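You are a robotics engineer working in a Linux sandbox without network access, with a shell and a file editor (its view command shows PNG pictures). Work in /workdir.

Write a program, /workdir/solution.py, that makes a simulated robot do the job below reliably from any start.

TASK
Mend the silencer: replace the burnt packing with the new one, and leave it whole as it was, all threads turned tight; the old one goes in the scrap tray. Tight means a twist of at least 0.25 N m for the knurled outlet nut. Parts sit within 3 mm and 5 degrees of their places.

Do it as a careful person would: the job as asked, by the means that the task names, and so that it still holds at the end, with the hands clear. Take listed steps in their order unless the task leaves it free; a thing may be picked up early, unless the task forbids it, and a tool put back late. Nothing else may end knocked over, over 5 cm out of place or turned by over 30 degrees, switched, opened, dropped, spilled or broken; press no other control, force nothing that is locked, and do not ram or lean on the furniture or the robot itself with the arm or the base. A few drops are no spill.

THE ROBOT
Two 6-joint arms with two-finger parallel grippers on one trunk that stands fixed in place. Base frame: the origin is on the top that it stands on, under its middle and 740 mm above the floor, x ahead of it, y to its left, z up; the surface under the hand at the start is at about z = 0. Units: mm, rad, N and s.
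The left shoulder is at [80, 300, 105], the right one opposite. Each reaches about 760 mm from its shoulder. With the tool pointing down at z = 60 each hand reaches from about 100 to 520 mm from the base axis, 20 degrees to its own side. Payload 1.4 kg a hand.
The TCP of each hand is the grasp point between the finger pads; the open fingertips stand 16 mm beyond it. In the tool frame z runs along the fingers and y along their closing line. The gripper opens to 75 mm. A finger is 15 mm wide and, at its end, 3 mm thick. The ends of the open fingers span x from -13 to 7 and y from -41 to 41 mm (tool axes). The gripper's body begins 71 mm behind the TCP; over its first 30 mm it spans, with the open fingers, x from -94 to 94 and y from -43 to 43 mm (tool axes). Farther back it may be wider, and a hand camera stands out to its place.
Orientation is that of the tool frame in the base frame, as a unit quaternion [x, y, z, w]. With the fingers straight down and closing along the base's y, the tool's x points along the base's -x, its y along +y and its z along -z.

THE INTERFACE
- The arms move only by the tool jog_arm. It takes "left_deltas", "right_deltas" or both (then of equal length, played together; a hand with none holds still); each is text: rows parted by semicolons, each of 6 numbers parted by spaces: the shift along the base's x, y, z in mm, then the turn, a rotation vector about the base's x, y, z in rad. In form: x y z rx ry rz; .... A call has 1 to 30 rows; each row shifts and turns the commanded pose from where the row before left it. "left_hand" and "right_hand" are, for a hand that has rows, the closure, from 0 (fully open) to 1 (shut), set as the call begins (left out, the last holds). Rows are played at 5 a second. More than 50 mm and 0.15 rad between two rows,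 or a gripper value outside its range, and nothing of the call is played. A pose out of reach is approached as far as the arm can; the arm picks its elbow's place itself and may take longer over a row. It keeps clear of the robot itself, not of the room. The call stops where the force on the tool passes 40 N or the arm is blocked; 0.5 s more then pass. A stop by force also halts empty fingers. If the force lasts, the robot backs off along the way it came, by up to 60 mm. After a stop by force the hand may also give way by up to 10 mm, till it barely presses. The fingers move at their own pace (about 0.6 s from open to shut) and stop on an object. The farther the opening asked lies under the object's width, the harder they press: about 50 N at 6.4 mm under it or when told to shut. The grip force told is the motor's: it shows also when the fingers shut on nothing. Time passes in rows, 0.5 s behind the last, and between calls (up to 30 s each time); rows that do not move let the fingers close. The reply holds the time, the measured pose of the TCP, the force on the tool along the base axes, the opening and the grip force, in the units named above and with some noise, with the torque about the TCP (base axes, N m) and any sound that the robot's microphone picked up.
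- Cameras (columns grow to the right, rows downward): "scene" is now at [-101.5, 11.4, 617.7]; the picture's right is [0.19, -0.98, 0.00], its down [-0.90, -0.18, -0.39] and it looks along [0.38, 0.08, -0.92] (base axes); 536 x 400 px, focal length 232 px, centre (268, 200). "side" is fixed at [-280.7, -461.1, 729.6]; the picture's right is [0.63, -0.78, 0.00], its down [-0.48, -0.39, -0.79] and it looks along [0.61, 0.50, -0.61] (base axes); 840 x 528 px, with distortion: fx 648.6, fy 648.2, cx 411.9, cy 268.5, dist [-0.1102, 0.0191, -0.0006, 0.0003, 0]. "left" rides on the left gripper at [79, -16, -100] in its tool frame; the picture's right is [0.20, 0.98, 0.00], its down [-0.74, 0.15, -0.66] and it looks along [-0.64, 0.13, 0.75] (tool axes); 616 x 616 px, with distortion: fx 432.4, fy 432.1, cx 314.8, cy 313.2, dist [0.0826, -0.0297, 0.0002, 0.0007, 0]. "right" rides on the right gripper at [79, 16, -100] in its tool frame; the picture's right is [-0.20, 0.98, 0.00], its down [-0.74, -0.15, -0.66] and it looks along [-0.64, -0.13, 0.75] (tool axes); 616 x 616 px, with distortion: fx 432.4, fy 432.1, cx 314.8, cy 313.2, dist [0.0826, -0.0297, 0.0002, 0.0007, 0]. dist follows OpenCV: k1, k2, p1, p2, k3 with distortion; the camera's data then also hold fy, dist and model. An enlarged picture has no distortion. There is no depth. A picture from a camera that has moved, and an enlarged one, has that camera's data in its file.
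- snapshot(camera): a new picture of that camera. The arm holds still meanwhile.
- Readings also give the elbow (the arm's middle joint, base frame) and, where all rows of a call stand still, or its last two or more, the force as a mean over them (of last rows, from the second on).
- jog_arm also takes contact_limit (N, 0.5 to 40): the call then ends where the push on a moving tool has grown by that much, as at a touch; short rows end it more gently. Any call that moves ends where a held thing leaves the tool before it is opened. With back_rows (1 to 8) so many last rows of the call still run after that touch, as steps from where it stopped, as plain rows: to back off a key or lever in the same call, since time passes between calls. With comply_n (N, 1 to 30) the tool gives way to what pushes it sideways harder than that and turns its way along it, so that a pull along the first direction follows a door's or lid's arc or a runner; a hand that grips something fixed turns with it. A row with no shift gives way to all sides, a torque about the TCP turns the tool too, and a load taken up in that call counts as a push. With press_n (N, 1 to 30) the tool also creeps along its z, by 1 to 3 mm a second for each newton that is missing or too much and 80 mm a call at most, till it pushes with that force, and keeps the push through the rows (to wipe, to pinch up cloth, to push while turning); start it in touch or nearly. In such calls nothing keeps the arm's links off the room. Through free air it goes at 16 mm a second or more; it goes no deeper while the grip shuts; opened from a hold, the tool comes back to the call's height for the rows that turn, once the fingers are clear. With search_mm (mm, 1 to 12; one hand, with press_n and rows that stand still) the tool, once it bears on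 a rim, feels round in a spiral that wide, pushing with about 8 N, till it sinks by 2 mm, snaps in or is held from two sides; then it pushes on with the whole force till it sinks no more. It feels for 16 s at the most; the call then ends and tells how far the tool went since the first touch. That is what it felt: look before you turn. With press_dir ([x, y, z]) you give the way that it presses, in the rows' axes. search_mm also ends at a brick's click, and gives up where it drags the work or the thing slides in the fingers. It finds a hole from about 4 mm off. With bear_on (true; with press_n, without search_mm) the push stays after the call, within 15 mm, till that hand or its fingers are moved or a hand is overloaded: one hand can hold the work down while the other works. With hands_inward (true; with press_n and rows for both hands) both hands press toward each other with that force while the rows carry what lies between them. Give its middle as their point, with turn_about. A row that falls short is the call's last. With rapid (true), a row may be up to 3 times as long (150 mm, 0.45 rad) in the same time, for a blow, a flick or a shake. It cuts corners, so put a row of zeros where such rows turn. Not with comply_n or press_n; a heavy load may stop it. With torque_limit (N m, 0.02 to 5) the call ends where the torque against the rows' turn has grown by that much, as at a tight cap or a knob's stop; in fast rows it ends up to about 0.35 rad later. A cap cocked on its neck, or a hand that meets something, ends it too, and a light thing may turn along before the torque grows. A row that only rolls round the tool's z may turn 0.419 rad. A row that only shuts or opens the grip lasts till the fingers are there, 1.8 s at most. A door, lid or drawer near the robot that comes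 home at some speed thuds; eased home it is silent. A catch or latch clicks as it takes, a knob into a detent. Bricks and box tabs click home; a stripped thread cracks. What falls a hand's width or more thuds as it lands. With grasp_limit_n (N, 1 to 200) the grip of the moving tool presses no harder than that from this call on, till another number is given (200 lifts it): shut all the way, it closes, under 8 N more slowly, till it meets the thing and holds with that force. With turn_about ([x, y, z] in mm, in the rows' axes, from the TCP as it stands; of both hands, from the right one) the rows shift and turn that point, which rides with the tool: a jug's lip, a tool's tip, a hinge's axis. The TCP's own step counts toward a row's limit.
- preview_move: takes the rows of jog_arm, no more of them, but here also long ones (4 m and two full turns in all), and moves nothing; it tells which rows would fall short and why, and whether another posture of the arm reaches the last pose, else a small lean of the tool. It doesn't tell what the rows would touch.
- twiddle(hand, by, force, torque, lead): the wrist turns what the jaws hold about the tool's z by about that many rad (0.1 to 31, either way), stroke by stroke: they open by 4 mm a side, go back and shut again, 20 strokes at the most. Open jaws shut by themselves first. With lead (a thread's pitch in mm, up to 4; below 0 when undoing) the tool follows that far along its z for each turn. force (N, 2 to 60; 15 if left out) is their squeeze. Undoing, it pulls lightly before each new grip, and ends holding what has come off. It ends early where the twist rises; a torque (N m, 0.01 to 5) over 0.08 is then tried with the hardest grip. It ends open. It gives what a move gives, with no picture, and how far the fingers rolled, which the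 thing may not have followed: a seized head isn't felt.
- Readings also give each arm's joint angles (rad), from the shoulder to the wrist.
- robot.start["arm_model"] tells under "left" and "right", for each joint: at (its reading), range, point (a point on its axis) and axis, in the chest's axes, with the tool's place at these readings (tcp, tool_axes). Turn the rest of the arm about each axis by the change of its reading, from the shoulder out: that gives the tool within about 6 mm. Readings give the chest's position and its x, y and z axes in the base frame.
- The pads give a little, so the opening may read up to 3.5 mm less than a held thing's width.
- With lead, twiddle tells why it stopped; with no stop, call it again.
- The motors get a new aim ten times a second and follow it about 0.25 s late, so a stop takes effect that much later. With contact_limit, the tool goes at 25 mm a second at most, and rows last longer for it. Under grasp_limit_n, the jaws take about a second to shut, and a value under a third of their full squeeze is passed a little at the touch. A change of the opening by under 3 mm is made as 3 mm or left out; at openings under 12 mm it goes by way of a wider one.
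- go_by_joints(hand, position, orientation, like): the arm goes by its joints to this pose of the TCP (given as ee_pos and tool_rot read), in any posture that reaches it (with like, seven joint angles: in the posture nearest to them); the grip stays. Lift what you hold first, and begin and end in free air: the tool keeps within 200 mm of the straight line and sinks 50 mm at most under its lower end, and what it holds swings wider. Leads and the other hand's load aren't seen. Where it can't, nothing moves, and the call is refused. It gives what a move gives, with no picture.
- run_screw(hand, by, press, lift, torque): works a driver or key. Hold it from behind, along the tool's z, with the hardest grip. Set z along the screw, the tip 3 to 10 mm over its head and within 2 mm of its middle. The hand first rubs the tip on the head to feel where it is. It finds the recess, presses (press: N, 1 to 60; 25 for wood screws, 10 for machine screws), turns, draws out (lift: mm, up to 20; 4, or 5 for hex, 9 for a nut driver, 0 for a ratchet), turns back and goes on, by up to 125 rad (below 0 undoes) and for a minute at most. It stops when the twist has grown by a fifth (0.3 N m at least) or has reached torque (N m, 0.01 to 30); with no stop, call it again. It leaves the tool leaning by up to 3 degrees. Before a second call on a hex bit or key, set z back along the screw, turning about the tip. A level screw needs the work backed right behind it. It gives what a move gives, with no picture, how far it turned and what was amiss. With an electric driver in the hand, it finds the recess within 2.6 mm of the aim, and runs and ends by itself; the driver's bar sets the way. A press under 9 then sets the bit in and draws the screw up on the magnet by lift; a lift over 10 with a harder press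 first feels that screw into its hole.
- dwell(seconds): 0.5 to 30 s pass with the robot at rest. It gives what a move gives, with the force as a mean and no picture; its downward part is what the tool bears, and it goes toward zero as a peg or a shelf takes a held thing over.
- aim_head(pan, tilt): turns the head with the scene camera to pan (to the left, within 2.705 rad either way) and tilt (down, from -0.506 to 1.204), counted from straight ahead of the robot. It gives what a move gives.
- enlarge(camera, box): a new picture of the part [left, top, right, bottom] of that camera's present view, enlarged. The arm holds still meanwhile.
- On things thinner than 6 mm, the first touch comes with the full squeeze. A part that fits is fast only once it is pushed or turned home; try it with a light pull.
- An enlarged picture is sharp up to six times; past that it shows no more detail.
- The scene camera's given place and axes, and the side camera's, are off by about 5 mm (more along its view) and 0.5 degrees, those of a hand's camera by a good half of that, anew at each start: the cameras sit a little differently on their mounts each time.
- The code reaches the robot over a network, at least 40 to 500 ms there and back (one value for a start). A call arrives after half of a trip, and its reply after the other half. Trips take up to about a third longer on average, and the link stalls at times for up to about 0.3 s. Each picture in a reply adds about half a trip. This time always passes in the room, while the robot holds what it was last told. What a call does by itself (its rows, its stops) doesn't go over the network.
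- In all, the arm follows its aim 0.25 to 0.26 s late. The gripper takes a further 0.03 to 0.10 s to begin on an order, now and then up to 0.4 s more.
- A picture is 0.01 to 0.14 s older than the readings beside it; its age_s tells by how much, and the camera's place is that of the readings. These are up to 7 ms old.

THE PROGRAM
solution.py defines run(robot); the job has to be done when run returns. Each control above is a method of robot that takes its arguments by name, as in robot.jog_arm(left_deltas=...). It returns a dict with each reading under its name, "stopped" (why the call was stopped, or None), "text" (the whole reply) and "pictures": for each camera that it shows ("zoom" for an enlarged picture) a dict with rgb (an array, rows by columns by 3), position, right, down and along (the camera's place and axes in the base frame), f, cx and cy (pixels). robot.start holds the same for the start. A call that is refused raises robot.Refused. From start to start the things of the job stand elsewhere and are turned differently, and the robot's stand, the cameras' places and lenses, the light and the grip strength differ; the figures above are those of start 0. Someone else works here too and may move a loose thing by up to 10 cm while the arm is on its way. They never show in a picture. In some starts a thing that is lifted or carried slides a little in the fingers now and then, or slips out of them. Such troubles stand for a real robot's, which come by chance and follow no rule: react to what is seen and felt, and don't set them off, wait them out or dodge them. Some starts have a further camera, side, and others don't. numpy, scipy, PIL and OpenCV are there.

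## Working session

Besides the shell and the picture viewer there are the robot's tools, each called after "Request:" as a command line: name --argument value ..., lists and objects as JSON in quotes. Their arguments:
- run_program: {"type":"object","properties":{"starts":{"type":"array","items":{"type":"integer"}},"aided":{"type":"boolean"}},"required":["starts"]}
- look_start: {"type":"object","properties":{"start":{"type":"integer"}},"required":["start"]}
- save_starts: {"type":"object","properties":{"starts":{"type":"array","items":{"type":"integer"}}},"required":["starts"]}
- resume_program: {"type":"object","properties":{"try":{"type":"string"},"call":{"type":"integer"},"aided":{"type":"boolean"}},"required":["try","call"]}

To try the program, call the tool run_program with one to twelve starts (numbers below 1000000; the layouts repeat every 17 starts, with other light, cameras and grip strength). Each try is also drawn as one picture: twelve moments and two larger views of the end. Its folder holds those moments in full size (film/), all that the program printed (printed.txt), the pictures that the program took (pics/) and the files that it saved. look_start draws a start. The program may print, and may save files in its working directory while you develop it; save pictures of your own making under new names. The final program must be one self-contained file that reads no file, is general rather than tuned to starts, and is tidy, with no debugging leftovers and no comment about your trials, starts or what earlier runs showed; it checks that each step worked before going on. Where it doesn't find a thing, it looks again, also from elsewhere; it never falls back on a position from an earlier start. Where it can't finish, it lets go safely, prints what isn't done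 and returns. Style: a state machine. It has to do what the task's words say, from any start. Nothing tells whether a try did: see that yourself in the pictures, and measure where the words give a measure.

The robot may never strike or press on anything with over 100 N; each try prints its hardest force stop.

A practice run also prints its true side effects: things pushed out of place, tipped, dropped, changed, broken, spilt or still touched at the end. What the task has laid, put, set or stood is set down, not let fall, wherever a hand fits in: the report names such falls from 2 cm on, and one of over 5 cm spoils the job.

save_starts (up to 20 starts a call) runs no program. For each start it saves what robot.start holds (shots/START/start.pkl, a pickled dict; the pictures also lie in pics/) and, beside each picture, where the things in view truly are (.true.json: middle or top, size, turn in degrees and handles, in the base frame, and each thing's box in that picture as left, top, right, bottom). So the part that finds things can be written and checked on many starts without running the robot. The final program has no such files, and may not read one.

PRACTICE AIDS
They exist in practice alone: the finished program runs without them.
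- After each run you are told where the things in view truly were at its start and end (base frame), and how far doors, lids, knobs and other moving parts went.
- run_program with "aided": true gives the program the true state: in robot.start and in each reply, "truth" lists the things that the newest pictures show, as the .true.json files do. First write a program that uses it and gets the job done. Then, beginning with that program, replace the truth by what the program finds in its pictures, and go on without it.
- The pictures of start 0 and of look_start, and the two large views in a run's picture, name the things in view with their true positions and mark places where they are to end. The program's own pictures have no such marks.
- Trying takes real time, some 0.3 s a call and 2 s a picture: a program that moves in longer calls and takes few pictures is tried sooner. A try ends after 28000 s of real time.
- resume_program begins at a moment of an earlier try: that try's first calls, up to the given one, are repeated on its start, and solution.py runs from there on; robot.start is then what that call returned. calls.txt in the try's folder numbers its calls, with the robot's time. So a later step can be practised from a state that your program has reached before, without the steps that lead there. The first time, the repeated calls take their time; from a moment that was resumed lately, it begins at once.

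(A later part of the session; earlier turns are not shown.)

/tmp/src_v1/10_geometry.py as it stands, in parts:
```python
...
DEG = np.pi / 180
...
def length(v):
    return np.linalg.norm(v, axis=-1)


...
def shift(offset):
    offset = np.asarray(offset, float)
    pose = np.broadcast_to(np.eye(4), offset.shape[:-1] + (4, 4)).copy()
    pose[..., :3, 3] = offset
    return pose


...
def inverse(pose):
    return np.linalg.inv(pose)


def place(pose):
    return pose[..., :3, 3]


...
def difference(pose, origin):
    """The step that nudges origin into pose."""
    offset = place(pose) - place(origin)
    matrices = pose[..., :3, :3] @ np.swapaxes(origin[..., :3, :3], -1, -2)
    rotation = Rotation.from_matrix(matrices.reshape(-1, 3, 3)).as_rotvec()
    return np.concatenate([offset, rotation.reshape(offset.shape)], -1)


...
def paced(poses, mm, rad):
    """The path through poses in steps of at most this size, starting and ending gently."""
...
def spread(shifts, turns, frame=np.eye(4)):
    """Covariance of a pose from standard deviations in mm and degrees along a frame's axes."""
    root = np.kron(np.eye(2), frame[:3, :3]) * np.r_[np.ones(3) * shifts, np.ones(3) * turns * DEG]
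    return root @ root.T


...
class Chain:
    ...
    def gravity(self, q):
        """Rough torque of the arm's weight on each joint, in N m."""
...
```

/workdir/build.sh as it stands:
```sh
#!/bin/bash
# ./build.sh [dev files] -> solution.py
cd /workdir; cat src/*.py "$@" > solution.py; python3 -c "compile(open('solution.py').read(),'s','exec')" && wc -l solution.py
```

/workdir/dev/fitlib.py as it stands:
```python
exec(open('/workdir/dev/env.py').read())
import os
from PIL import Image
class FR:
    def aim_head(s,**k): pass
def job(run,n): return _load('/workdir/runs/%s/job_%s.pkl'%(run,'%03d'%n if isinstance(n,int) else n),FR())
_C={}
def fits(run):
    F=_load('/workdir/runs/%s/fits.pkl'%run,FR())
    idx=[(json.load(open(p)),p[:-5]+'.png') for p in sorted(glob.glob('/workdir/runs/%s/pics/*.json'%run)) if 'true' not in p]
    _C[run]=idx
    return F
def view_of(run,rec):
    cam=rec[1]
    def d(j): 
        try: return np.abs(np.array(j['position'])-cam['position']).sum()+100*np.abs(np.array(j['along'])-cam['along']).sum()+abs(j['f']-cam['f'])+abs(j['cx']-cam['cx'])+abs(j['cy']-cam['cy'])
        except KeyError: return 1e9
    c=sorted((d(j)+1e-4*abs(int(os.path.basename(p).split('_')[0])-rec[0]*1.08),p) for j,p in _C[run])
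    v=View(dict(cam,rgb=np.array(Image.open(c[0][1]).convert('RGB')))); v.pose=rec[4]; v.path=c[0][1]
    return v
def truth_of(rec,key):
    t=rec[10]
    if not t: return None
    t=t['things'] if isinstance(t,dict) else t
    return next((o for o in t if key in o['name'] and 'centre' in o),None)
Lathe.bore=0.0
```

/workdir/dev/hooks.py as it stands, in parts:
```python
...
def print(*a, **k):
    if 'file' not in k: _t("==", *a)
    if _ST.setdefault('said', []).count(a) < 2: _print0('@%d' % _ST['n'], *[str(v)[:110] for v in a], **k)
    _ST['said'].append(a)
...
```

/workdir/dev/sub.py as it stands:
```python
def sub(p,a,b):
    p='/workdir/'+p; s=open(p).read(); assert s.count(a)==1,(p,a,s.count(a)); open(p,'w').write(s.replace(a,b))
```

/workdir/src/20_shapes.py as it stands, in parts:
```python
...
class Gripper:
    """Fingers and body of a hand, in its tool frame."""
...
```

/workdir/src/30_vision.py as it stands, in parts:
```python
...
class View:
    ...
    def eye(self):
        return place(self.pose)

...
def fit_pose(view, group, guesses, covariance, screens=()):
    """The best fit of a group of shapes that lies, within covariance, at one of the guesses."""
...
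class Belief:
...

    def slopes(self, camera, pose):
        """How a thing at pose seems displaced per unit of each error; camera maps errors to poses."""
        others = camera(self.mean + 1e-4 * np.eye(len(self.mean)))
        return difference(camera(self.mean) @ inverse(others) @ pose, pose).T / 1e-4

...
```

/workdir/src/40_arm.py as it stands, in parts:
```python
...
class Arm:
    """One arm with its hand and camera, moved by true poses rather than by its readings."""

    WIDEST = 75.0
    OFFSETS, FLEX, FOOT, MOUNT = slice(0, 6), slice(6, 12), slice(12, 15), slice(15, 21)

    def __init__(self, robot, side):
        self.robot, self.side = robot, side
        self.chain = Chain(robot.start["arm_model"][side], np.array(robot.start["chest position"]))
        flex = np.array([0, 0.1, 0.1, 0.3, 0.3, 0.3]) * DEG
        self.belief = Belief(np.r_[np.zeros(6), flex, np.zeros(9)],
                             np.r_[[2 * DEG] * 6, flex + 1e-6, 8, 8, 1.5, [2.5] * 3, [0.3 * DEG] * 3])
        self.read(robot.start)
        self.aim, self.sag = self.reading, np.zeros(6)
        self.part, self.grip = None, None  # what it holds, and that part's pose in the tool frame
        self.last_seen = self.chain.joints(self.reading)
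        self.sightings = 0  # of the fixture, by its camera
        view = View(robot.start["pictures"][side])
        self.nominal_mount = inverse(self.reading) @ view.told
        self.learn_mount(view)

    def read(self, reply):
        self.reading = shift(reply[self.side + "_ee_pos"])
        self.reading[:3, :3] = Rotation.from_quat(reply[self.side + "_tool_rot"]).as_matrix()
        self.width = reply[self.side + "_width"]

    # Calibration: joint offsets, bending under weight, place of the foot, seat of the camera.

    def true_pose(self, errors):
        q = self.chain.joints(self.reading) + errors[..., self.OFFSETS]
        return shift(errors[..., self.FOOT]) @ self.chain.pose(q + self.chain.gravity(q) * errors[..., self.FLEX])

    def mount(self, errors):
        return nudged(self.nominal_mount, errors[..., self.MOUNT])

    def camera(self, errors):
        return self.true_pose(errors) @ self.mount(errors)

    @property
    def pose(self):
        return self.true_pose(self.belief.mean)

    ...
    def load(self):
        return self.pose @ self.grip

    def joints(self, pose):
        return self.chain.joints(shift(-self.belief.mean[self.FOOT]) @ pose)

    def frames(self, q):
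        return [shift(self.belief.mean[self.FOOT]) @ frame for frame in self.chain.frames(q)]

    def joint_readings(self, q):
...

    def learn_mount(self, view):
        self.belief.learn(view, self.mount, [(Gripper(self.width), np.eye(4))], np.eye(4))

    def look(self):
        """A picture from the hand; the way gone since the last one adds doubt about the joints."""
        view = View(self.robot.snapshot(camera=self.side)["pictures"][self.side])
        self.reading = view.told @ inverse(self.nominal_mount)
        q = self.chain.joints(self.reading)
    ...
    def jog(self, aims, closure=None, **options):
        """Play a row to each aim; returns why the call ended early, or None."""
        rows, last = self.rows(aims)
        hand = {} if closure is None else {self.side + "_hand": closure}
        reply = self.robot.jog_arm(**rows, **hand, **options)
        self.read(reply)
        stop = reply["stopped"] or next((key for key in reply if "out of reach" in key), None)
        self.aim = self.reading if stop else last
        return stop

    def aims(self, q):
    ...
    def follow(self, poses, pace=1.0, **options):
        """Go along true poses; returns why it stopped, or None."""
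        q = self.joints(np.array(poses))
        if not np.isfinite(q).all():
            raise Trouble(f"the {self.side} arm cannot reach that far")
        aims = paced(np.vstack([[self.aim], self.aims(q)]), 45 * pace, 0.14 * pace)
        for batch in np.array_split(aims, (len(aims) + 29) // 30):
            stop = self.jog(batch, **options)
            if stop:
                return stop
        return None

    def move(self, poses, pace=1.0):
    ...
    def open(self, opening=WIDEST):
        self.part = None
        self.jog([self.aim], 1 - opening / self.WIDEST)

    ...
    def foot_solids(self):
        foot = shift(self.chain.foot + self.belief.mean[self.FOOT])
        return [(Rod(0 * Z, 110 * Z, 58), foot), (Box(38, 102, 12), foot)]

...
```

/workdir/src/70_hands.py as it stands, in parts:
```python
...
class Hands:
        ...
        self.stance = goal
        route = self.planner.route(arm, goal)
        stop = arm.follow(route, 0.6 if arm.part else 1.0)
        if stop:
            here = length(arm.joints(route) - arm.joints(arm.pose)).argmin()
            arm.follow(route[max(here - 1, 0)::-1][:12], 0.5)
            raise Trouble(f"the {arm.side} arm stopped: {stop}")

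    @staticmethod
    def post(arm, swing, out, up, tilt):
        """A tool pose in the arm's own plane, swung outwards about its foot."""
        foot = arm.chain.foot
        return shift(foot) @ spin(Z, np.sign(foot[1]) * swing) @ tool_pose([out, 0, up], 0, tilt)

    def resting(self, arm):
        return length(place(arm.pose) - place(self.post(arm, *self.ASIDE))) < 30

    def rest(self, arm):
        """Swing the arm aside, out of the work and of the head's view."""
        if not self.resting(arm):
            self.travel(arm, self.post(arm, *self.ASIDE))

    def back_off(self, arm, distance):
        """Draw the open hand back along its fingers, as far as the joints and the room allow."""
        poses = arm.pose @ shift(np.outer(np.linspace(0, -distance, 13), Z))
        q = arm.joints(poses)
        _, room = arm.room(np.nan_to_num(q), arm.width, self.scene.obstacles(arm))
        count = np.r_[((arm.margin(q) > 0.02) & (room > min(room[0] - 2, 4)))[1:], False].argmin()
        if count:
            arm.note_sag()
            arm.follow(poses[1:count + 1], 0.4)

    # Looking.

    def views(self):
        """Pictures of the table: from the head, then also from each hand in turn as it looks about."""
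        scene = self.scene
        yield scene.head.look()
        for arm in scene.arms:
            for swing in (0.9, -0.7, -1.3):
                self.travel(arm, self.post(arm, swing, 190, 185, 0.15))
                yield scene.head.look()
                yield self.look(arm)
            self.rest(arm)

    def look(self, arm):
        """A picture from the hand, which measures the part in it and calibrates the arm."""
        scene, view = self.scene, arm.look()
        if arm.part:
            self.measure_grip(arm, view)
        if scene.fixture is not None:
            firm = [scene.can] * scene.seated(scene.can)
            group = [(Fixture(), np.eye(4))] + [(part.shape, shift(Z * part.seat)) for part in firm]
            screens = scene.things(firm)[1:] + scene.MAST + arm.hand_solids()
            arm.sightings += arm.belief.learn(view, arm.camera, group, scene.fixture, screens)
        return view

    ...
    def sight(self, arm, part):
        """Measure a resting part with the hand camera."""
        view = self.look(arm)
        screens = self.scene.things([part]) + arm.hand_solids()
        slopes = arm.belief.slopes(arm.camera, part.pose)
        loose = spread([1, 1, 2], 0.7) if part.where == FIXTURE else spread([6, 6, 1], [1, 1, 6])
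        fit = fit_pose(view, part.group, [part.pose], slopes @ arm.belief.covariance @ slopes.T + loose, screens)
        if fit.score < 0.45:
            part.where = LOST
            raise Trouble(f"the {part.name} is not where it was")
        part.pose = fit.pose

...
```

```bash
cd /workdir && grep -n '!!' runs/023_start8/trace.txt | grep -v torque | sed -e 's/  */ /g' | cut -c1-330 | head -12; echo; grep "fit Fix" runs/023_start8/trace.txt | head -12 | sed -e 's/  */ /g' | cut -c1-170; echo; for r in 022_start4 022_start10 022_start1 022_start3; do grep "fit Fix" runs/$r/trace.txt | grep -v find_fix | head -4 | sed -e 's/  */ /g' | cut -c1-170; done; grep -c "blocked" runs/02[0-3]*/trace.txt
```

```text
426:292 493.7 r sink<set_down<put n4 d [-0.5 -0.2 -5.7] p [287.7 46.5 77.7] lag [0. 0. 0. 0. 0. 0.] F [-1.4 0.3 -2.2] Tz -0.06 w 57.1 !! ['stops so far: 1', 'stopped in row 4 (right hand): the arm was blocked; the commanded pose is now the measured one']
429:293 494.5 r recover<run<run n1 d [0. 0. 0.] p [287.3 46.8 77.5] lag [ 0.4 -0.3 0.2 0.1 0.1 -0.1] F [0.3 0.4 0.3] Tz -0.02 w 57.1 !! ['stops so far: 1']
431:294 499.8 r reach<clear_core<put n23 d [ -2.6 -4.6 126.2] p [286. 42.9 197.2] lag [ 1.4 3.1 7.9 1.4 -0.6 -0.1] F [-1.3 -1.2 -3.2] Tz 0.00 w 57.1 !! ['stops so far: 1']
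432:295 500.8 r reach<clear_core<put n2 d [1. 3.4 7.7] p [287.5 46.5 201.9] lag [ 1.2 3.2 10.3 2. -0.8 -0. ] F [ 1.7 2.5 -0.5] Tz 0.02 w 57.1 !! ['stops so far: 1']
433:296 503.4 r travel<put<deliver n10 d [-0.3 0.3 0.5] p [289.3 45.8 204.3] lag [ 0.7 3.2 7.8 1.8 -0.8 -0.2] F [-0.8 -2.9 -5.1] Tz 0.05 w 57.1 !! ['stops so far: 1']
436:298 504.6 r reach<steer<pass_gate n1 d [-0.8 1.1 -1.8] p [289.2 47.5 202.5] lag [-0. 2.4 8.1 1.7 -0.8 -0.3] F [-1.3 -2.3 -3.5] Tz -0.02 w 57.1 !! ['stops so far: 1']
439:300 505.8 r reach<steer<pass_gate n1 d [-0.1 -0.9 -2.5] p [289.2 46.9 200.1] lag [-0.2 2. 8.1 1.7 -0.8 -0.3] F [0.7 1.7 1. ] Tz 0.01 w 57.1 !! ['stops so far: 1']
442:302 507.0 r reach<steer<pass_gate n1 d [-0.8 0. -2.2] p [288. 46.8 196. ] lag [ 0.2 1.8 10.2 2.1 -0.9 -0.3] F [2. 2.9 1.1] Tz 0.01 w 57.1 !! ['stops so far: 1']
445:304 509.7 r sink<pass_gate<put n8 d [ 0.3 0.5 -11.8] p [287.2 46. 184.7] lag [ 1. 2.6 9.5 2. -1. -0.2] F [ 1.4 1.9 -0.2] Tz 0.01 w 57.1 !! ['stops so far: 1']
448:306 511.7 r reach<steer<pass_gate n5 d [ 2. 1.1 -18.1] p [288.7 45.9 166. ] lag [ 1.1 3.1 9.9 2.1 -1. -0.1] F [-1.9 -1. -4.2] Tz -0.07 w 57.1 !! ['stops so far: 1']
451:308 512.9 r reach<steer<pass_gate n1 d [ 0.5 0.6 -2.7] p [289.2 46.6 164.2] lag [ 1.1 3. 8.8 2.1 -1. -0. ] F [1.9 5.9 1.6] Tz -0.07 w 57.1 !! ['stops so far: 1']
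454:310 514.1 r reach<steer<pass_gate n1 d [-0.1 -0.1 -4. ] p [288.5 46.3 158.5] lag [ 1.6 2.9 10.5 2.1 -0.9 -0.1] F [-0.4 1.3 -0.5] Tz -0.04 w 57.1 !! ['stops so far: 1']

 5 7.9 fit Fix find_fixture<update<survey s0.92 n328 at [293.5 45. -14.1] tilt 0.7 d 
 5 7.9 fit Fix find_fixture<update<survey s0.92 n329 at [293.4 45.1 -13.9] tilt 0.7 d [ 5.8 0.8 -13.9 -0.6 0.2 0.1] 
 10 20.6 fit Fix look<calibrate<run s0.88 n253 at [289.2 44.9 2.2] tilt 1.7 d [ 1.6 0.5 2.2 -1.3 1.1 2.1] 
 12 23.6 fit Fix look<calibrate<run s0.88 n245 at [286.2 41.5 -0.6] tilt 0.4 d [-1.5 -2.9 -0.6 -0.4 -0.2 0.1] 
 15 35.5 fit Fix look<calibrate<run s0.57 n204 at [310.4 82.2 33.5] tilt 7.7 d [22.7 37.8 33.5 4. -6.6 0.9] 
 17 38.2 fit Fix look<calibrate<run s0.54 n249 at [289.2 49.3 -1.9] tilt 1.4 d [ 1.6 4.9 -1.9 1.2 -0.7 -1.1] 
 21 51.3 fit Fix look<sight<reach_for s0.87 n165 at [286.1 44.1 -1.6] tilt 0.3 d [-1.6 -0.3 -1.6 0.3 0.1 0.1] 
 23 52.7 fit Fix look<sight<reach_for s0.87 n170 at [287.9 44.9 -0.2] tilt 0.1 d [ 0.3 0.6 -0.2 -0.1 0.1 0. ] 
 25 54.3 fit Fix look<sight<reach_for s0.84 n180 at [287.7 44.4 0.2] tilt 0.1 d [-0. 0.1 0.2 -0.1 0. 0. ] 
 33 70.1 fit Fix look<sight<release_nut s0.76 n181 at [287.6 44.8 -0.2] tilt 0.1 d [-0.1 0.4 -0.2 -0. -0.1 -0. ] 
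 40 87.7 fit Fix look<sight<release_nut s0.79 n183 at [287.7 44.4 -0.1] tilt 0.1 d [ 0. 0. -0.1 -0. -0. 0. ] 
 47 105.3 fit Fix look<sight<release_nut s0.79 n183 at [287.7 44.6 -0.1] tilt 0.0 d [ 0.1 0.3 -0.1 -0. -0. 0. ] 

 11 19.5 fit Fix look<sight<reach_for s0.77 n139 at [283. -90.4 -5.6] tilt 2.2 d [-4.7 11.1 -5.6 1.4 1.7 1.2] 
 13 21.2 fit Fix look<sight<reach_for s0.79 n169 at [ 287.8 -102.1 -0.1] tilt 0.2 d [ 0.1 -0.6 -0.1 0.1 0.1 -0. ] 
 15 22.8 fit Fix look<sight<reach_for s0.75 n183 at [ 287.7 -102. 0. ] tilt 0.1 d [ 0. -0.6 0. 0.1 0.1 -0. ] 
 23 38.7 fit Fix look<sight<release_nut s0.75 n171 at [287.3 -99.5 0.6] tilt 0.2 d [-0.4 1.9 0.6 0.1 -0.2 0.1] 
 11 20.6 fit Fix look<sight<reach_for s0.88 n131 at [281.9 10.1 -7.2] tilt 3.1 d [-17. 9.2 -7.2 1.4 2.8 -0.6] 
 13 22.4 fit Fix look<sight<reach_for s0.86 n189 at [299.4 0.6 -0.4] tilt 0.1 d [ 0.4 -0.3 -0.4 -0.1 0.1 -0.1] 
 15 24.1 fit Fix look<sight<reach_for s0.88 n189 at [300.1 1.5 -0.5] tilt 0.2 d [ 1.1 0.6 -0.5 -0.1 0.1 -0. ] 
 25 41.1 fit Fix look<sight<release_nut s0.86 n198 at [299.2 1.1 -0.4] tilt 0.1 d [ 0.3 0.2 -0.4 0. -0.1 0. ] 
 11 20.9 fit Fix look<sight<reach_for s0.78 n144 at [ 282.4 -144.9 -6.6] tilt 2.1 d [-8.8 13.2 -6.6 0.8 1.9 2.5] 
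 13 23.1 fit Fix look<sight<reach_for s0.80 n172 at [ 291.4 -157.7 0.2] tilt 0.1 d [0.2 0.3 0.2 0.1 0.1 0. ] 
 15 25.1 fit Fix look<sight<reach_for s0.77 n179 at [ 291. -158. 0.1] tilt 0.1 d [-0.2 0. 0.1 0. 0.1 0. ] 
 24 44.1 fit Fix look<sight<release_nut s0.82 n169 at [ 291.7 -157.5 0.4] tilt 0.3 d [ 0.5 0.6 0.4 -0.1 -0.3 0. ] 
 11 22.3 fit Fix look<sight<reach_for s0.84 n166 at [ 239.2 -112.4 -6. ] tilt 2.7 d [ -2.8 -12.5 -6. -2.4 1.2 0.8] 
 13 24.4 fit Fix look<sight<reach_for s0.89 n171 at [242.2 -99.6 0.1] tilt 0.0 d [ 0.2 0.3 0.1 -0. 0. 0. ] 
 15 26.4 fit Fix look<sight<reach_for s0.85 n182 at [ 242.2 -100.2 0.2] tilt 0.0 d [ 0.3 -0.3 0.2 -0. 0. -0. ] 
 24 45.5 fit Fix look<sight<release_nut s0.75 n175 at [ 241.6 -101.1 0. ] tilt 0.2 d [-0.3 -1.2 0. -0.2 -0.1 0.1] 
runs/020_start0/trace.txt:0
runs/020_start1/trace.txt:0
runs/020_start10/trace.txt:0
runs/020_start11/trace.txt:0
runs/020_start3/trace.txt:0
runs/020_start4/trace.txt:0
runs/020_start5/trace.txt:0
runs/020_start6/trace.txt:0
runs/020_start8/trace.txt:0
runs/020_start9/trace.txt:0
runs/021_start0/trace.txt:0
runs/022_start1/trace.txt:0
runs/022_start10/trace.txt:0
runs/022_start11/trace.txt:0
runs/022_start3/trace.txt:0
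runs/022_start4/trace.txt:0
runs/022_start8/trace.txt:0
runs/023_start8/trace.txt:14
```

```bash
cd /workdir && cat dev/env.py dev/load.py
```

```text
import sys,json,pickle,glob,time
for _f in sorted(glob.glob('/workdir/src/*.py')): exec(compile(open(_f).read(),_f,'exec'))
sys.path.insert(0,'/workdir'); from mont import mont
np.set_printoptions(precision=2,suppress=True,linewidth=170)
def draw(view,group,pose,screens=(),im=None,col=(0,255,255)):
    im=np.clip(view.rgb[:,:,::-1],0,255).astype(np.uint8).copy() if im is None else im
    o=Outline(view,group,pose,screens)
    if len(o.points):
        off,ok=o.match(3)
        for u,g in zip(o.pixels,ok&(abs(off)<1.5)): cv2.circle(im,(int(u[0]*16),int(u[1]*16)),18,col if g else (255,0,255),-1,cv2.LINE_AA,4)
    return im
exec(open('/workdir/dev/load.py').read())

def _load(path, robot):
    import pickle
    class U(pickle.Unpickler):
        def persistent_load(self, i): return robot if i == 'robot' else globals()[i[2:]]
    return U(open(path, 'rb')).load()
```

```bash
cd /workdir && grep 'blocked' runs/023_start8/trace.txt | grep -v "==" | sed -e 's/  */ /g' | cut -c1-260; grep "==" runs/023_start8/trace.txt | grep -i setback | cut -c1-150; python3 - <<'E'
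exec(open('/workdir/dev/fitlib.py').read())
import numpy as np
for run in ['022_start4','022_start10','023_start8']:
    F=fits(run); s=np.array([r[9].score for r in F if r[2]=='Fix' and r[9].count>=30])
    print(run,len(s),np.percentile(s,[1,5,10,25,50,75]))
E
```

```text
292 493.7 r sink<set_down<put n4 d [-0.5 -0.2 -5.7] p [287.7 46.5 77.7] lag [0. 0. 0. 0. 0. 0.] F [-1.4 0.3 -2.2] Tz -0.06 w 57.1 !! ['stops so far: 1', 'stopped in row 4 (right hand): the arm was blocked; the commanded pose is now the measured one']
331 534.2 r sink<set_down<put n5 d [-0.1 0.1 -5. ] p [288.5 46.2 77.6] lag [0. 0. 0. 0. 0. 0.] F [-0.5 0.1 -0.3] Tz -0.01 w 57.1 !! ['stops so far: 2', 'stopped in row 5 (right hand): the arm was blocked; the commanded pose is now the measured one']
415 636.7 r sink<set_down<put n4 d [ 0.4 -0.3 -4.7] p [286.5 45.9 77.1] lag [0. 0. 0. 0. 0. 0.] F [ 0.2 -0.6 -0.4] Tz -0.01 w 56.6 !! ['stops so far: 3', 'stopped in row 4 (right hand): the arm was blocked; the commanded pose is now the measured one']
453 679.0 r sink<set_down<put n5 d [ 0. 0. -4.9] p [286.7 44.8 77.1] lag [0. 0. 0. 0. 0. 0.] F [0.2 1. 0. ] Tz 0.03 w 56.6 !! ['stops so far: 4', 'stopped in row 5 (right hand): the arm was blocked; the commanded pose is now the measured one']
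522 761.8 r sink<set_down<put n4 d [ 0.2 0.5 -3.8] p [286.8 46.1 65.7] lag [0. 0. 0. 0. 0. 0.] F [-0.3 -0.3 -0.3] Tz 0.01 w 56.6 !! ['stops so far: 5', 'stopped in row 4 (right hand): the arm was blocked; the commanded pose is now the measured one']
558 800.9 r sink<pass_gate<put n8 d [ 0.1 0.3 -12.2] p [287.7 45.5 66.8] lag [0. 0. 0. 0. 0. 0.] F [-0.8 -0.3 0.6] Tz -0.02 w 56.6 !! ['stops so far: 6', 'stopped in row 8 (right hand): the arm was blocked; the commanded pose is now the measured one']
560 807.5 r reach<clear_core<put n23 d [ -1.7 -3.8 126.4] p [283.6 36.7 171.2] lag [0. 0. 0. 0. 0. 0.] F [ 0.8 -0.8 -0.8] Tz 0.01 w 56.6 !! ['stops so far: 7', 'stopped in row 23 (right hand): the arm was blocked; the commanded pose is now the measured one']
124 274.1 == Setback: the can is not where it was.
292 493.7 == Setback: the right arm stopped: stopped in row 4 (right hand): the arm was blocked; the commanded pose is now the measured one.
331 534.2 == Setback: the right arm stopped: stopped in row 5 (right hand): the arm was blocked; the commanded pose is now the measured one.
354 567.4 == Setback: the can is not where it was.
415 636.7 == Setback: the right arm stopped: stopped in row 4 (right hand): the arm was blocked; the commanded pose is now the measured one.
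453 679.0 == Setback: the right arm stopped: stopped in row 5 (right hand): the arm was blocked; the commanded pose is now the measured one.
522 761.8 == Setback: the right arm stopped: stopped in row 4 (right hand): the arm was blocked; the commanded pose is now the measured one.
558 800.9 == Setback: the right arm stopped: stopped in row 8 (right hand): the arm was blocked; the commanded pose is now the measured one.
560 807.5 == Setback: the right arm stopped: stopped in row 23 (right hand): the arm was blocked; the commanded pose is now the measured one.
022_start4 89 [0.69 0.7  0.72 0.77 0.86 0.94]
022_start10 97 [0.61 0.66 0.68 0.75 0.84 0.94]
023_start8 86 [0.36 0.56 0.57 0.68 0.79 0.87]
```

```bash
cd /workdir && python3 - <<'E'
exec(open('/workdir/dev/sub.py').read())
A='src/40_arm.py'
sub(A,'''    OFFSETS, FLEX, FOOT, MOUNT = slice''','''    OFFSETS, FLEX, ORIGIN, MOUNT = slice''')
sub(A,'''                             np.r_[[2 * DEG] * 6, flex + 1e-6, 8, 8, 1.5, [2.5] * 3, [0.3 * DEG] * 3])
        self.read(robot.start)
''','''                             np.r_[np.array([1.5, 1.5, 1.5, 3.5, 3, 3]) * DEG, flex + 1e-6, 6, 6, 3,
                                   [2.5] * 3, [0.3 * DEG] * 3])
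        self.read(robot.start)
''')
sub(A,'''        self.last_seen = self.chain.joints(self.reading)
        self.sightings''','''        self.first_joints = self.last_seen = self.chain.joints(self.reading)
        self.origin = self.origin_error(self.belief.mean)
        self.sightings''')
sub(A,'''    # Calibration: joint offsets, bending under weight, place of the foot, seat of the camera.

    def true_pose(self, errors):
        q = self.chain.joints(self.reading) + errors[..., self.OFFSETS]
        return shift(errors[..., self.FOOT]) @ self.chain.pose(q + self.chain.gravity(q) * errors[..., self.FLEX])
''','''    # Calibration: joint offsets, bending under weight, origin of the readings, seat of the camera.

    def bent(self, q, errors):
        q = q + errors[..., self.OFFSETS]
        return self.chain.pose(q + self.chain.gravity(q) * errors[..., self.FLEX])

    def origin_error(self, errors):
        """The readings are zeroed on the hand's first place, however far off the joints are."""
        zeroed = place(self.chain.pose(self.first_joints)) - place(self.bent(self.first_joints, errors))
        return shift(zeroed + errors[..., self.ORIGIN])

    def true_pose(self, errors):
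        return self.origin_error(errors) @ self.bent(self.chain.joints(self.reading), errors)
''')
sub(A,'''        return self.chain.joints(shift(-self.belief.mean[self.FOOT]) @ pose)
''','''        return self.chain.joints(inverse(self.origin) @ pose)
''')
sub(A,'''        return [shift(self.belief.mean[self.FOOT]) @ frame for frame in self.chain.frames(q)]
''','''        return [self.origin @ frame for frame in self.chain.frames(q)]
''')
sub(A,'''        foot = shift(self.chain.foot + self.belief.mean[self.FOOT])
''','''        foot = shift(self.chain.foot + self.belief.mean[self.ORIGIN] * (X + Y))
''')
sub(A,'''    def learn_mount(self, view):
        self.belief.learn(view, self.mount, [(Gripper(self.width), np.eye(4))], np.eye(4))
''','''    def learn_mount(self, view):
        self.belief.learn(view, self.mount, [(Gripper(self.width), np.eye(4))], np.eye(4))

    def learn_joints(self, view, group, pose, screens):
        self.sightings += self.belief.learn(view, self.camera, group, pose, screens)
        self.origin = self.origin_error(self.belief.mean)
''')
sub('src/70_hands.py','''            arm.sightings += arm.belief.learn(view, arm.camera, group, scene.fixture, screens)
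''','''            arm.learn_joints(view, group, scene.fixture, screens)
''')
sub(A,'''        self.aim = self.reading if stop else last
        return stop
''','''        if not stop:
            self.aim = last
            return None
        self.aim, self.sag = self.reading, np.zeros(6)
        short = difference(last, self.reading)
        sagging = "blocked" in stop and length(short[:3]) < 25 and length(short[3:]) < 0.1
        return None if sagging else stop
''')
sub(A,'''        aims = paced(np.vstack([[self.aim], self.aims(q)]), 45 * pace, 0.14 * pace)
        for batch in np.array_split(aims, (len(aims) + 29) // 30):
            stop = self.jog(batch, **options)
            if stop:
                return stop
        return None
''','''        aims, stop = self.aims(q), None
        while len(aims) and not stop:
            aims = paced(np.vstack([[self.aim], aims]), 45 * pace, 0.14 * pace)
            count = len(aims) if len(aims) <= 30 else min(len(aims) // 2, 30)
            stop, aims = self.jog(aims[:count], **options), aims[count:]
        return stop
''')
V='src/30_vision.py'
s=open('/workdir/'+V).read()
i=s.index('    def slopes(self, camera, pose):')
s=s[:i]+'''    @staticmethod
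    def slopes(camera, errors, pose):
        """How a thing at pose seems displaced per unit of each error; camera maps errors to poses."""
        others = camera(errors + 1e-4 * np.eye(len(errors)))
        return difference(camera(errors) @ inverse(others) @ pose, pose).T / 1e-4

    def doubt(self, camera, pose):
        """Covariance of where a thing at pose seems to be."""
        slopes = self.slopes(camera, self.mean, pose)
        return slopes @ self.covariance @ slopes.T

    def learn(self, view, camera, group, pose, screens=()):
        """Iterated Kalman update from a group known to be at pose; the view's pose is put right."""
        errors = self.mean
        for _ in range(4):
            view.pose = camera(errors)
            slopes = self.slopes(camera, errors, pose)
            expected = slopes @ self.covariance @ slopes.T + spread(0.3, 0.1)
            fit = fit_pose(view, group, [pose], expected, screens)
            step = difference(fit.pose, pose)
            surprise = step + slopes @ (errors - self.mean)
            gain = self.covariance @ slopes.T @ np.linalg.inv(expected)
            errors = self.mean + gain @ surprise
            if length(step[:3]) < 5:
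                break
        least = 0.5 if length(surprise[:3]) < 5 else 0.65
        sound = fit.score > least and fit.count >= 30 and surprise @ np.linalg.solve(expected, surprise) < 100
        if sound:
            self.mean = errors
            self.covariance = self.covariance - gain @ (expected - fit.covariance) @ gain.T
        view.pose = camera(self.mean)
        return sound

'''
open('/workdir/'+V,'w').write(s)
sub('src/70_hands.py','''        slopes = arm.belief.slopes(arm.camera, part.pose)
''','')
sub('src/70_hands.py','''slopes @ arm.belief.covariance @ slopes.T + loose''','''arm.belief.doubt(arm.camera, part.pose) + loose''')
E
grep -n "FOOT\|\.slopes(" src/*.py dev/hooks.py; ls runs/023_start8/pics | head -30; head -20 runs/023_start8/calls.txt | cut -c1-150
```

```text
src/30_vision.py:128:        slopes = self.slopes()
src/30_vision.py:153:        slopes, error, step = outline.slopes(), difference(pose, prior), np.zeros(6)
src/30_vision.py:203:        slopes = self.slopes(camera, self.mean, pose)
src/30_vision.py:211:            slopes = self.slopes(camera, errors, pose)
000_left.json
000_left.png
000_right.json
000_right.png
000_scene.json
000_scene.png
000_side.json
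000_side.png
005_scene.json
005_scene.png
006_zoom.json
006_zoom.png
007_zoom.json
007_zoom.png
008_zoom.json
008_zoom.png
009_scene.json
009_scene.png
012_left.json
012_left.png
014_left.json
014_left.png
019_right.json
019_right.png
021_right.json
021_right.png
027_left.json
027_left.png
029_left.json
029_left.png
1 1.4 s aim_head
2 4.6 s jog_arm
3 7.9 s jog_arm
4 8.0 s snapshot
5 8.7 s enlarge
6 11.3 s enlarge
7 12.7 s enlarge
8 14.3 s snapshot
9 20.6 s jog_arm
10 20.9 s snapshot
11 23.6 s jog_arm
12 23.7 s snapshot
13 29.4 s jog_arm
14 35.5 s jog_arm
15 35.6 s snapshot
16 38.2 s jog_arm
17 38.3 s snapshot
18 45.2 s jog_arm
19 46.3 s jog_arm
20 51.3 s jog_arm
```

```bash
cd /workdir && cat > dev/replay.py <<'E'
exec(open('/workdir/dev/fitlib.py').read())
class R:
    def __init__(s,n):
        s.start=pickle.load(open('/workdir/shots/%d/start.pkl'%n,'rb'))
    def snapshot(s,camera): return {'pictures':{camera:s.pic}}
def replay(run,limit=12):
    n=int(run.split('start')[1]); r=R(n); F=fits(run)
    arms={k:Arm(r,k) for k in ('left','right')}; cnt={'left':0,'right':0}; out={'left':[],'right':[]}
    for rec in F:
        if rec[2]!='Fix' or not rec[3].startswith('look'): continue
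        v=view_of(run,rec); side='left' if 'left' in v.path else 'right'
        if cnt[side]>=limit: continue
        cnt[side]+=1; a=arms[side]
        r.pic=dict(rec[1],rgb=np.array(Image.open(v.path).convert('RGB')))
        view=a.look(); p0=a.pose; s0=a.sightings
        a.learn_joints(view,rec[5],rec[6][0],rec[8])
        f=fit_pose(view,rec[5],[rec[6][0]],spread(.01,.01),rec[8])
        out[side].append('%.1f/%.2f%s'%(length(place(a.pose)-place(p0)),f.score,'' if a.sightings>s0 else 'X'))
    for k in out: print(run,k,' '.join(out[k]),'off',arms[k].belief.mean[:6]/DEG,'org',arms[k].belief.mean[12:15])
for run in sys.argv[1:]: replay(run)
E
time python3 dev/replay.py 023_start8 022_start4 022_start1 022_start3
```

```text
023_start8 left 7.6/0.88 0.5/0.86 0.8/0.81 0.5/0.67 0.2/0.83 0.3/0.78 0.0/0.76 0.1/0.81 0.0/0.79 0.0/0.81 0.1/0.73 0.0/0.81 off [-0.12 -0.41 -0.36  1.41 -0.94  2.87] org [-3.83 -4.08 -1.01]
023_start8 right 37.7/0.90 1.6/0.88 2.4/0.88 0.4/0.78 0.7/0.56 0.2/0.79 0.8/0.65 0.4/0.91 0.0/0.00X 0.0/0.00X 0.0/0.00X 0.0/0.00X off [ 0.4  -0.6  -0.83 10.17 -2.46 -1.36] org [-2.39 -3.96 -3.62]
022_start4 left 12.8/0.94 0.3/0.85 0.4/0.93 0.3/0.84 0.0/0.06X 0.0/0.00X 0.0/0.00X 0.0/0.00X 0.0/0.00X 0.0/0.00X 0.0/0.00X 0.0/0.00X off [-0.12 -0.22  0.32  2.22 -0.04  0.02] org [-3.22 -1.95 -1.41]
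022_start4 right 7.1/0.84 0.3/0.77 0.2/0.73 1.3/0.66 0.3/0.67 0.1/0.71 0.1/0.76 0.0/0.82 0.1/0.73 0.0/0.78 0.1/0.76 0.1/0.71 off [ 1.22 -2.31  0.07  2.38  2.48  2.39] org [-2.56  3.77  1.84]
022_start1 left  off [-0. -0. -0. -0. -0. -0.] org [-0. -0. -0.]
022_start1 right 10.4/0.81 0.4/0.76 0.3/0.71 0.6/0.76 0.1/0.76 0.1/0.81 0.0/0.74 0.1/0.71 0.0/0.78 0.1/0.70 0.0/0.80 0.0/0.78 off [-0.72 -1.91 -0.39  1.42  1.67  1.65] org [-1.93 -9.09  1.89]
022_start3 left 6.2/0.86 0.7/0.89 0.8/0.72 0.8/0.65 0.0/0.42X 0.0/0.00X 0.0/0.00X 0.0/0.00X 0.0/0.00X off [-0.64  0.02 -0.45  1.64 -3.18  0.66] org [-2.19  1.54 -0.01]
022_start3 right 5.7/0.87 0.2/0.87 0.4/0.67 0.8/0.69 0.1/0.79 0.1/0.79 0.0/0.82 0.2/0.71 0.0/0.85 0.0/0.85 0.1/0.74 0.1/0.81 off [-1.18 -1.2  -0.38 -0.92 -1.01 -0.23] org [-2.76 -0.19 -0.23]
real	0m31.180s
user	0m30.342s
sys	0m0.397s
```

```bash
cd /workdir && ls runs/022_start4/pics/*.png | wc -l; grep -c "snapshot\|enlarge" runs/022_start4/calls.txt; ls runs/022_start4/pics/*.png | sed 's/.*\///' | tr '\n' ' ' | cut -c1-900; ./build.sh dev/hooks.py
```

```text
199
195
000_left.png 000_right.png 000_scene.png 000_side.png 005_scene.png 006_zoom.png 007_zoom.png 008_zoom.png 009_scene.png 013_right.png 015_right.png 017_right.png 027_right.png 036_right.png 045_right.png 054_right.png 063_right.png 072_right.png 081_right.png 090_right.png 099_right.png 107_right.png 114_right.png 117_right.png 120_right.png 123_right.png 125_right.png 128_right.png 130_scene.png 131_zoom.png 132_zoom.png 133_zoom.png 134_zoom.png 138_right.png 140_right.png 142_right.png 148_right.png 151_right.png 154_right.png 156_right.png 158_right.png 161_right.png 163_scene.png 164_zoom.png 165_zoom.png 166_zoom.png 167_zoom.png 168_zoom.png 172_left.png 174_left.png 176_left.png 182_left.png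 184_left.png 186_left.png 187_scene.png 188_zoom.png 190_left.png 192_left.png 195_left.png 197_scene.png 198_zoom.png 199_zoom.png 200_zoom.png 201_zoom.png 202_zoom.png 203_zoom.png 208_le
1925 solution.py
```

Request:
run_program --starts '[0,1,3,5,6,8,9,11]' --aided true

```text
start 0: the program ran to its end; ended at 761 s after 413 calls; force stops 0; side effects: none; picture: runs/024_start0/film.png
truly, at the start (base frame, mm): new packing middle [254.0, -203.0, 25.0], turned -119.0 degrees; silencer can middle [240.0, 0.0, 59.0], turned -90.0 degrees; silencer end cap middle [240.0, 0.0, 106.0], turned -90.0 degrees; knurled outlet nut middle [240.0, 0.0, 124.0], turned -90.0 degrees; scrap tray top [250.0, 260.0, 4.0], turned -90.0 degrees; leaflet middle [506.0, 165.0, 133.0], turned -99.0 degrees; scrap tray middle [250.0, 260.0, 18.0], turned -90.0 degrees; anti-seize tin middle [660.0, -580.0, 35.0], turned -67.0 degrees; spray can middle [660.0, 600.0, 105.0], turned -114.0 degrees
truly, at the end (base frame, mm): new packing middle [241.0, 1.0, 59.0], turned -130.0 degrees; silencer can middle [241.0, 0.0, 59.0], turned -99.0 degrees; silencer end cap middle [240.0, 0.0, 106.0], turned -103.0 degrees; knurled outlet nut middle [240.0, 0.0, 125.0], turned -67.0 degrees; burnt packing middle [252.0, 258.0, 39.0], turned -6.0 degrees; scrap tray top [250.0, 260.0, 4.0], turned -90.0 degrees; scrap tray middle [250.0, 260.0, 18.0], turned -90.0 degrees
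@413 The silencer is mended.

start 1: the program ran to its end; ended at 838 s after 420 calls; force stops 0; side effects: none; picture: runs/024_start1/film.png
truly, at the start (base frame, mm): new packing middle [155.0, -100.0, 25.0], turned 71.0 degrees; silencer can middle [290.0, -150.0, 59.0], turned -90.0 degrees; silencer end cap middle [290.0, -150.0, 106.0], turned -90.0 degrees; knurled outlet nut middle [290.0, -150.0, 124.0], turned -90.0 degrees; scrap tray top [300.0, 110.0, 4.0], turned -90.0 degrees; leaflet middle [551.0, 157.0, 133.0], turned -94.0 degrees; scrap tray middle [300.0, 110.0, 18.0], turned -90.0 degrees; spray can middle [710.0, 450.0, 105.0], turned -114.0 degrees
truly, at the end (base frame, mm): new packing middle [290.0, -150.0, 59.0], turned -178.0 degrees; silencer can middle [290.0, -149.0, 59.0], turned -90.0 degrees; silencer end cap middle [290.0, -149.0, 106.0], turned -90.0 degrees; knurled outlet nut middle [290.0, -150.0, 124.0], turned -33.0 degrees; burnt packing middle [304.0, 113.0, 39.0], turned -59.0 degrees; scrap tray top [300.0, 110.0, 4.0], turned -90.0 degrees
@420 The silencer is mended.

start 3: the program ran to its end; ended at 856 s after 416 calls; force stops 0; side effects: none; picture: runs/024_start3/film.png
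truly, at the start (base frame, mm): new packing middle [275.0, -351.0, 25.0], turned 140.0 degrees; silencer can middle [240.0, -100.0, 59.0], turned -90.0 degrees; silencer end cap middle [240.0, -100.0, 106.0], turned -90.0 degrees; knurled outlet nut middle [240.0, -100.0, 124.0], turned -90.0 degrees; scrap tray top [250.0, 160.0, 4.0], turned -90.0 degrees; scrap tray middle [250.0, 160.0, 18.0], turned -90.0 degrees; leaflet middle [490.0, 77.0, 133.0], turned -98.0 degrees; spray can middle [660.0, 500.0, 105.0], turned -114.0 degrees
truly, at the end (base frame, mm): 
@416 The silencer is mended.

start 5: the program ran to its end; ended at 779 s after 425 calls; force stops 0; side effects: none; picture: runs/024_start5/film.png
truly, at the start (base frame, mm): new packing middle [164.0, -139.0, 25.0], turned 92.0 degrees; silencer can middle [290.0, -50.0, 59.0], turned -90.0 degrees; silencer end cap middle [290.0, -50.0, 106.0], turned -90.0 degrees; knurled outlet nut middle [290.0, -50.0, 124.0], turned -90.0 degrees; scrap tray top [300.0, 210.0, 4.0], turned -90.0 degrees; scrap tray middle [300.0, 210.0, 18.0], turned -90.0 degrees; leaflet middle [584.0, 66.0, 133.0], turned -96.0 degrees; spray can middle [710.0, 550.0, 105.0], turned -114.0 degrees
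truly, at the end (base frame, mm): 
@425 The silencer is mended.

start 6: the program ran to its end; ended at 845 s after 432 calls; force stops 0; side effects: none; picture: runs/024_start6/film.png
truly, at the start (base frame, mm): new packing middle [328.0, -145.0, 25.0], turned -117.0 degrees; silencer can middle [290.0, 50.0, 59.0], turned -90.0 degrees; silencer end cap middle [290.0, 50.0, 106.0], turned -90.0 degrees; knurled outlet nut middle [290.0, 50.0, 124.0], turned -90.0 degrees; scrap tray top [300.0, 310.0, 4.0], turned -90.0 degrees; scrap tray middle [300.0, 310.0, 18.0], turned -90.0 degrees; leaflet middle [634.0, 276.0, 133.0], turned -102.0 degrees; anti-seize tin middle [710.0, -530.0, 35.0], turned -67.0 degrees
truly, at the end (base frame, mm): new packing middle [290.0, 49.0, 59.0], turned -61.0 degrees; silencer can middle [291.0, 49.0, 59.0], turned -90.0 degrees; silencer end cap middle [290.0, 50.0, 106.0], turned -89.0 degrees; knurled outlet nut middle [290.0, 50.0, 124.0], turned -28.0 degrees; burnt packing middle [306.0, 308.0, 39.0], turned -23.0 degrees; scrap tray top [300.0, 310.0, 4.0], turned -90.0 degrees; scrap tray middle [300.0, 310.0, 18.0], turned -90.0 degrees
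@432 The silencer is mended.

start 8: the program ran to its end; ended at 733 s after 389 calls; force stops 0; side effects: none; picture: runs/024_start8/film.png
truly, at the start (base frame, mm): new packing middle [251.0, -120.0, 25.0], turned 8.0 degrees; silencer can middle [290.0, 50.0, 59.0], turned -90.0 degrees; silencer end cap middle [290.0, 50.0, 106.0], turned -90.0 degrees; knurled outlet nut middle [290.0, 50.0, 124.0], turned -90.0 degrees; scrap tray top [300.0, 310.0, 4.0], turned -90.0 degrees; scrap tray middle [300.0, 310.0, 18.0], turned -90.0 degrees; leaflet middle [575.0, 235.0, 133.0], turned -104.0 degrees; anti-seize tin middle [710.0, -530.0, 35.0], turned -67.0 degrees
truly, at the end (base frame, mm): 
@389 The silencer is mended.

start 9: the program ran to its end; ended at 739 s after 415 calls; force stops 0; side effects: none; picture: runs/024_start9/film.png
truly, at the start (base frame, mm): new packing middle [149.0, -213.0, 25.0], turned 7.0 degrees; silencer can middle [290.0, -50.0, 59.0], turned -90.0 degrees; silencer end cap middle [290.0, -50.0, 106.0], turned -90.0 degrees; knurled outlet nut middle [290.0, -50.0, 124.0], turned -90.0 degrees; scrap tray top [300.0, 210.0, 4.0], turned -90.0 degrees; scrap tray middle [300.0, 210.0, 18.0], turned -90.0 degrees; leaflet middle [581.0, 194.0, 133.0], turned -87.0 degrees; spray can middle [710.0, 550.0, 105.0], turned -114.0 degrees
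truly, at the end (base frame, mm): new packing middle [290.0, -50.0, 59.0], turned -126.0 degrees; silencer can middle [291.0, -49.0, 59.0], turned -92.0 degrees; silencer end cap middle [290.0, -50.0, 106.0], turned -93.0 degrees; knurled outlet nut middle [290.0, -50.0, 124.0], turned -51.0 degrees; burnt packing middle [302.0, 205.0, 39.0], turned -40.0 degrees; scrap tray top [300.0, 210.0, 4.0], turned -90.0 degrees; scrap tray middle [300.0, 210.0, 18.0], turned -90.0 degrees
@415 The silencer is mended.

start 11: the program ran to its end; ended at 875 s after 448 calls; force stops 0; side effects: none; picture: runs/024_start11/film.png
truly, at the start (base frame, mm): new packing middle [31.0, -109.0, 25.0], turned 69.0 degrees; silencer can middle [240.0, 0.0, 59.0], turned -90.0 degrees; silencer end cap middle [240.0, 0.0, 106.0], turned -90.0 degrees; knurled outlet nut middle [240.0, 0.0, 124.0], turned -90.0 degrees; scrap tray top [250.0, 260.0, 4.0], turned -90.0 degrees; leaflet middle [571.0, 217.0, 133.0], turned -99.0 degrees; scrap tray middle [250.0, 260.0, 18.0], turned -90.0 degrees; anti-seize tin middle [660.0, -580.0, 35.0], turned -67.0 degrees; spray can middle [660.0, 600.0, 105.0], turned -114.0 degrees
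truly, at the end (base frame, mm): new packing middle [241.0, -1.0, 59.0], turned 105.0 degrees; silencer can middle [241.0, 0.0, 59.0], turned -88.0 degrees; silencer end cap middle [240.0, 0.0, 106.0], turned -87.0 degrees; knurled outlet nut middle [240.0, 0.0, 125.0], turned -76.0 degrees; burnt packing middle [257.0, 256.0, 39.0], turned -7.0 degrees; scrap tray top [250.0, 260.0, 4.0], turned -90.0 degrees; scrap tray middle [250.0, 260.0, 18.0], turned -90.0 degrees
@448 The silencer is mended.
```

```bash
cd /workdir; for s in 0 1 3 5 6 8 9 11; do echo -n "$s: "; grep -c "Setback" runs/024_start$s/trace.txt; done; ls runs/024_start3 | grep -v "^o[0-9]" | tr '\n' ' '; cat runs/024_start3/printed.txt | tail -3
```

```text
0: 0
1: 0
3: 0
5: 0
6: 0
8: 0
9: 0
11: 0
calls.txt film film.png fits.pkl job_018.pkl job_126.pkl job_160.pkl job_194.pkl job_235.pkl job_298.pkl job_330.pkl job_416.pkl pics printed.txt solution.py trace.txt @416 The silencer is mended.
```

View /workdir/runs/024_start3/film.png

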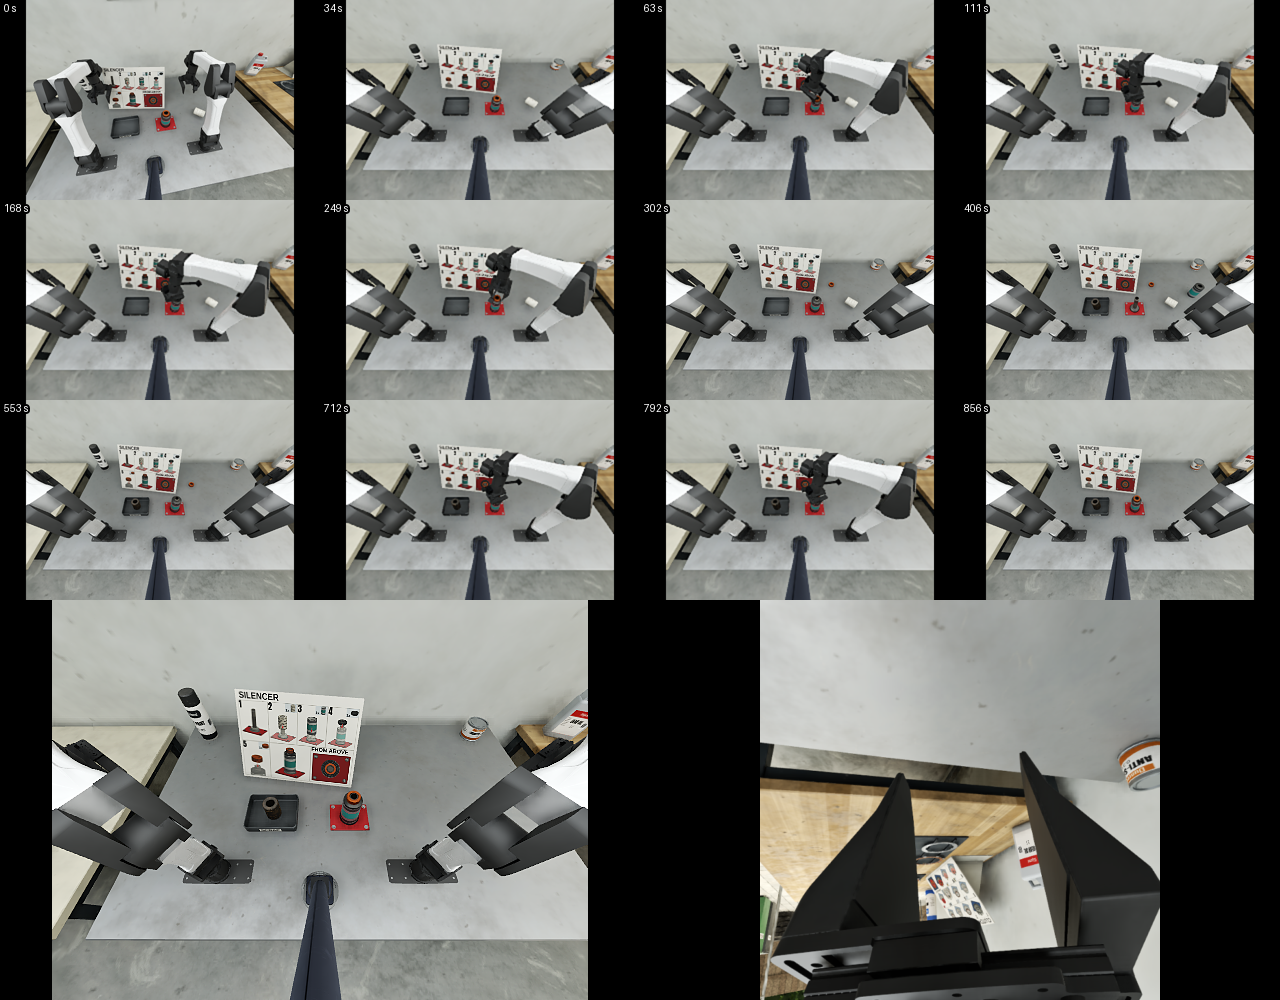

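```bash
cd /workdir && cp -r src /tmp/src_024 && ./build.sh
```

```text
1815 solution.py
```

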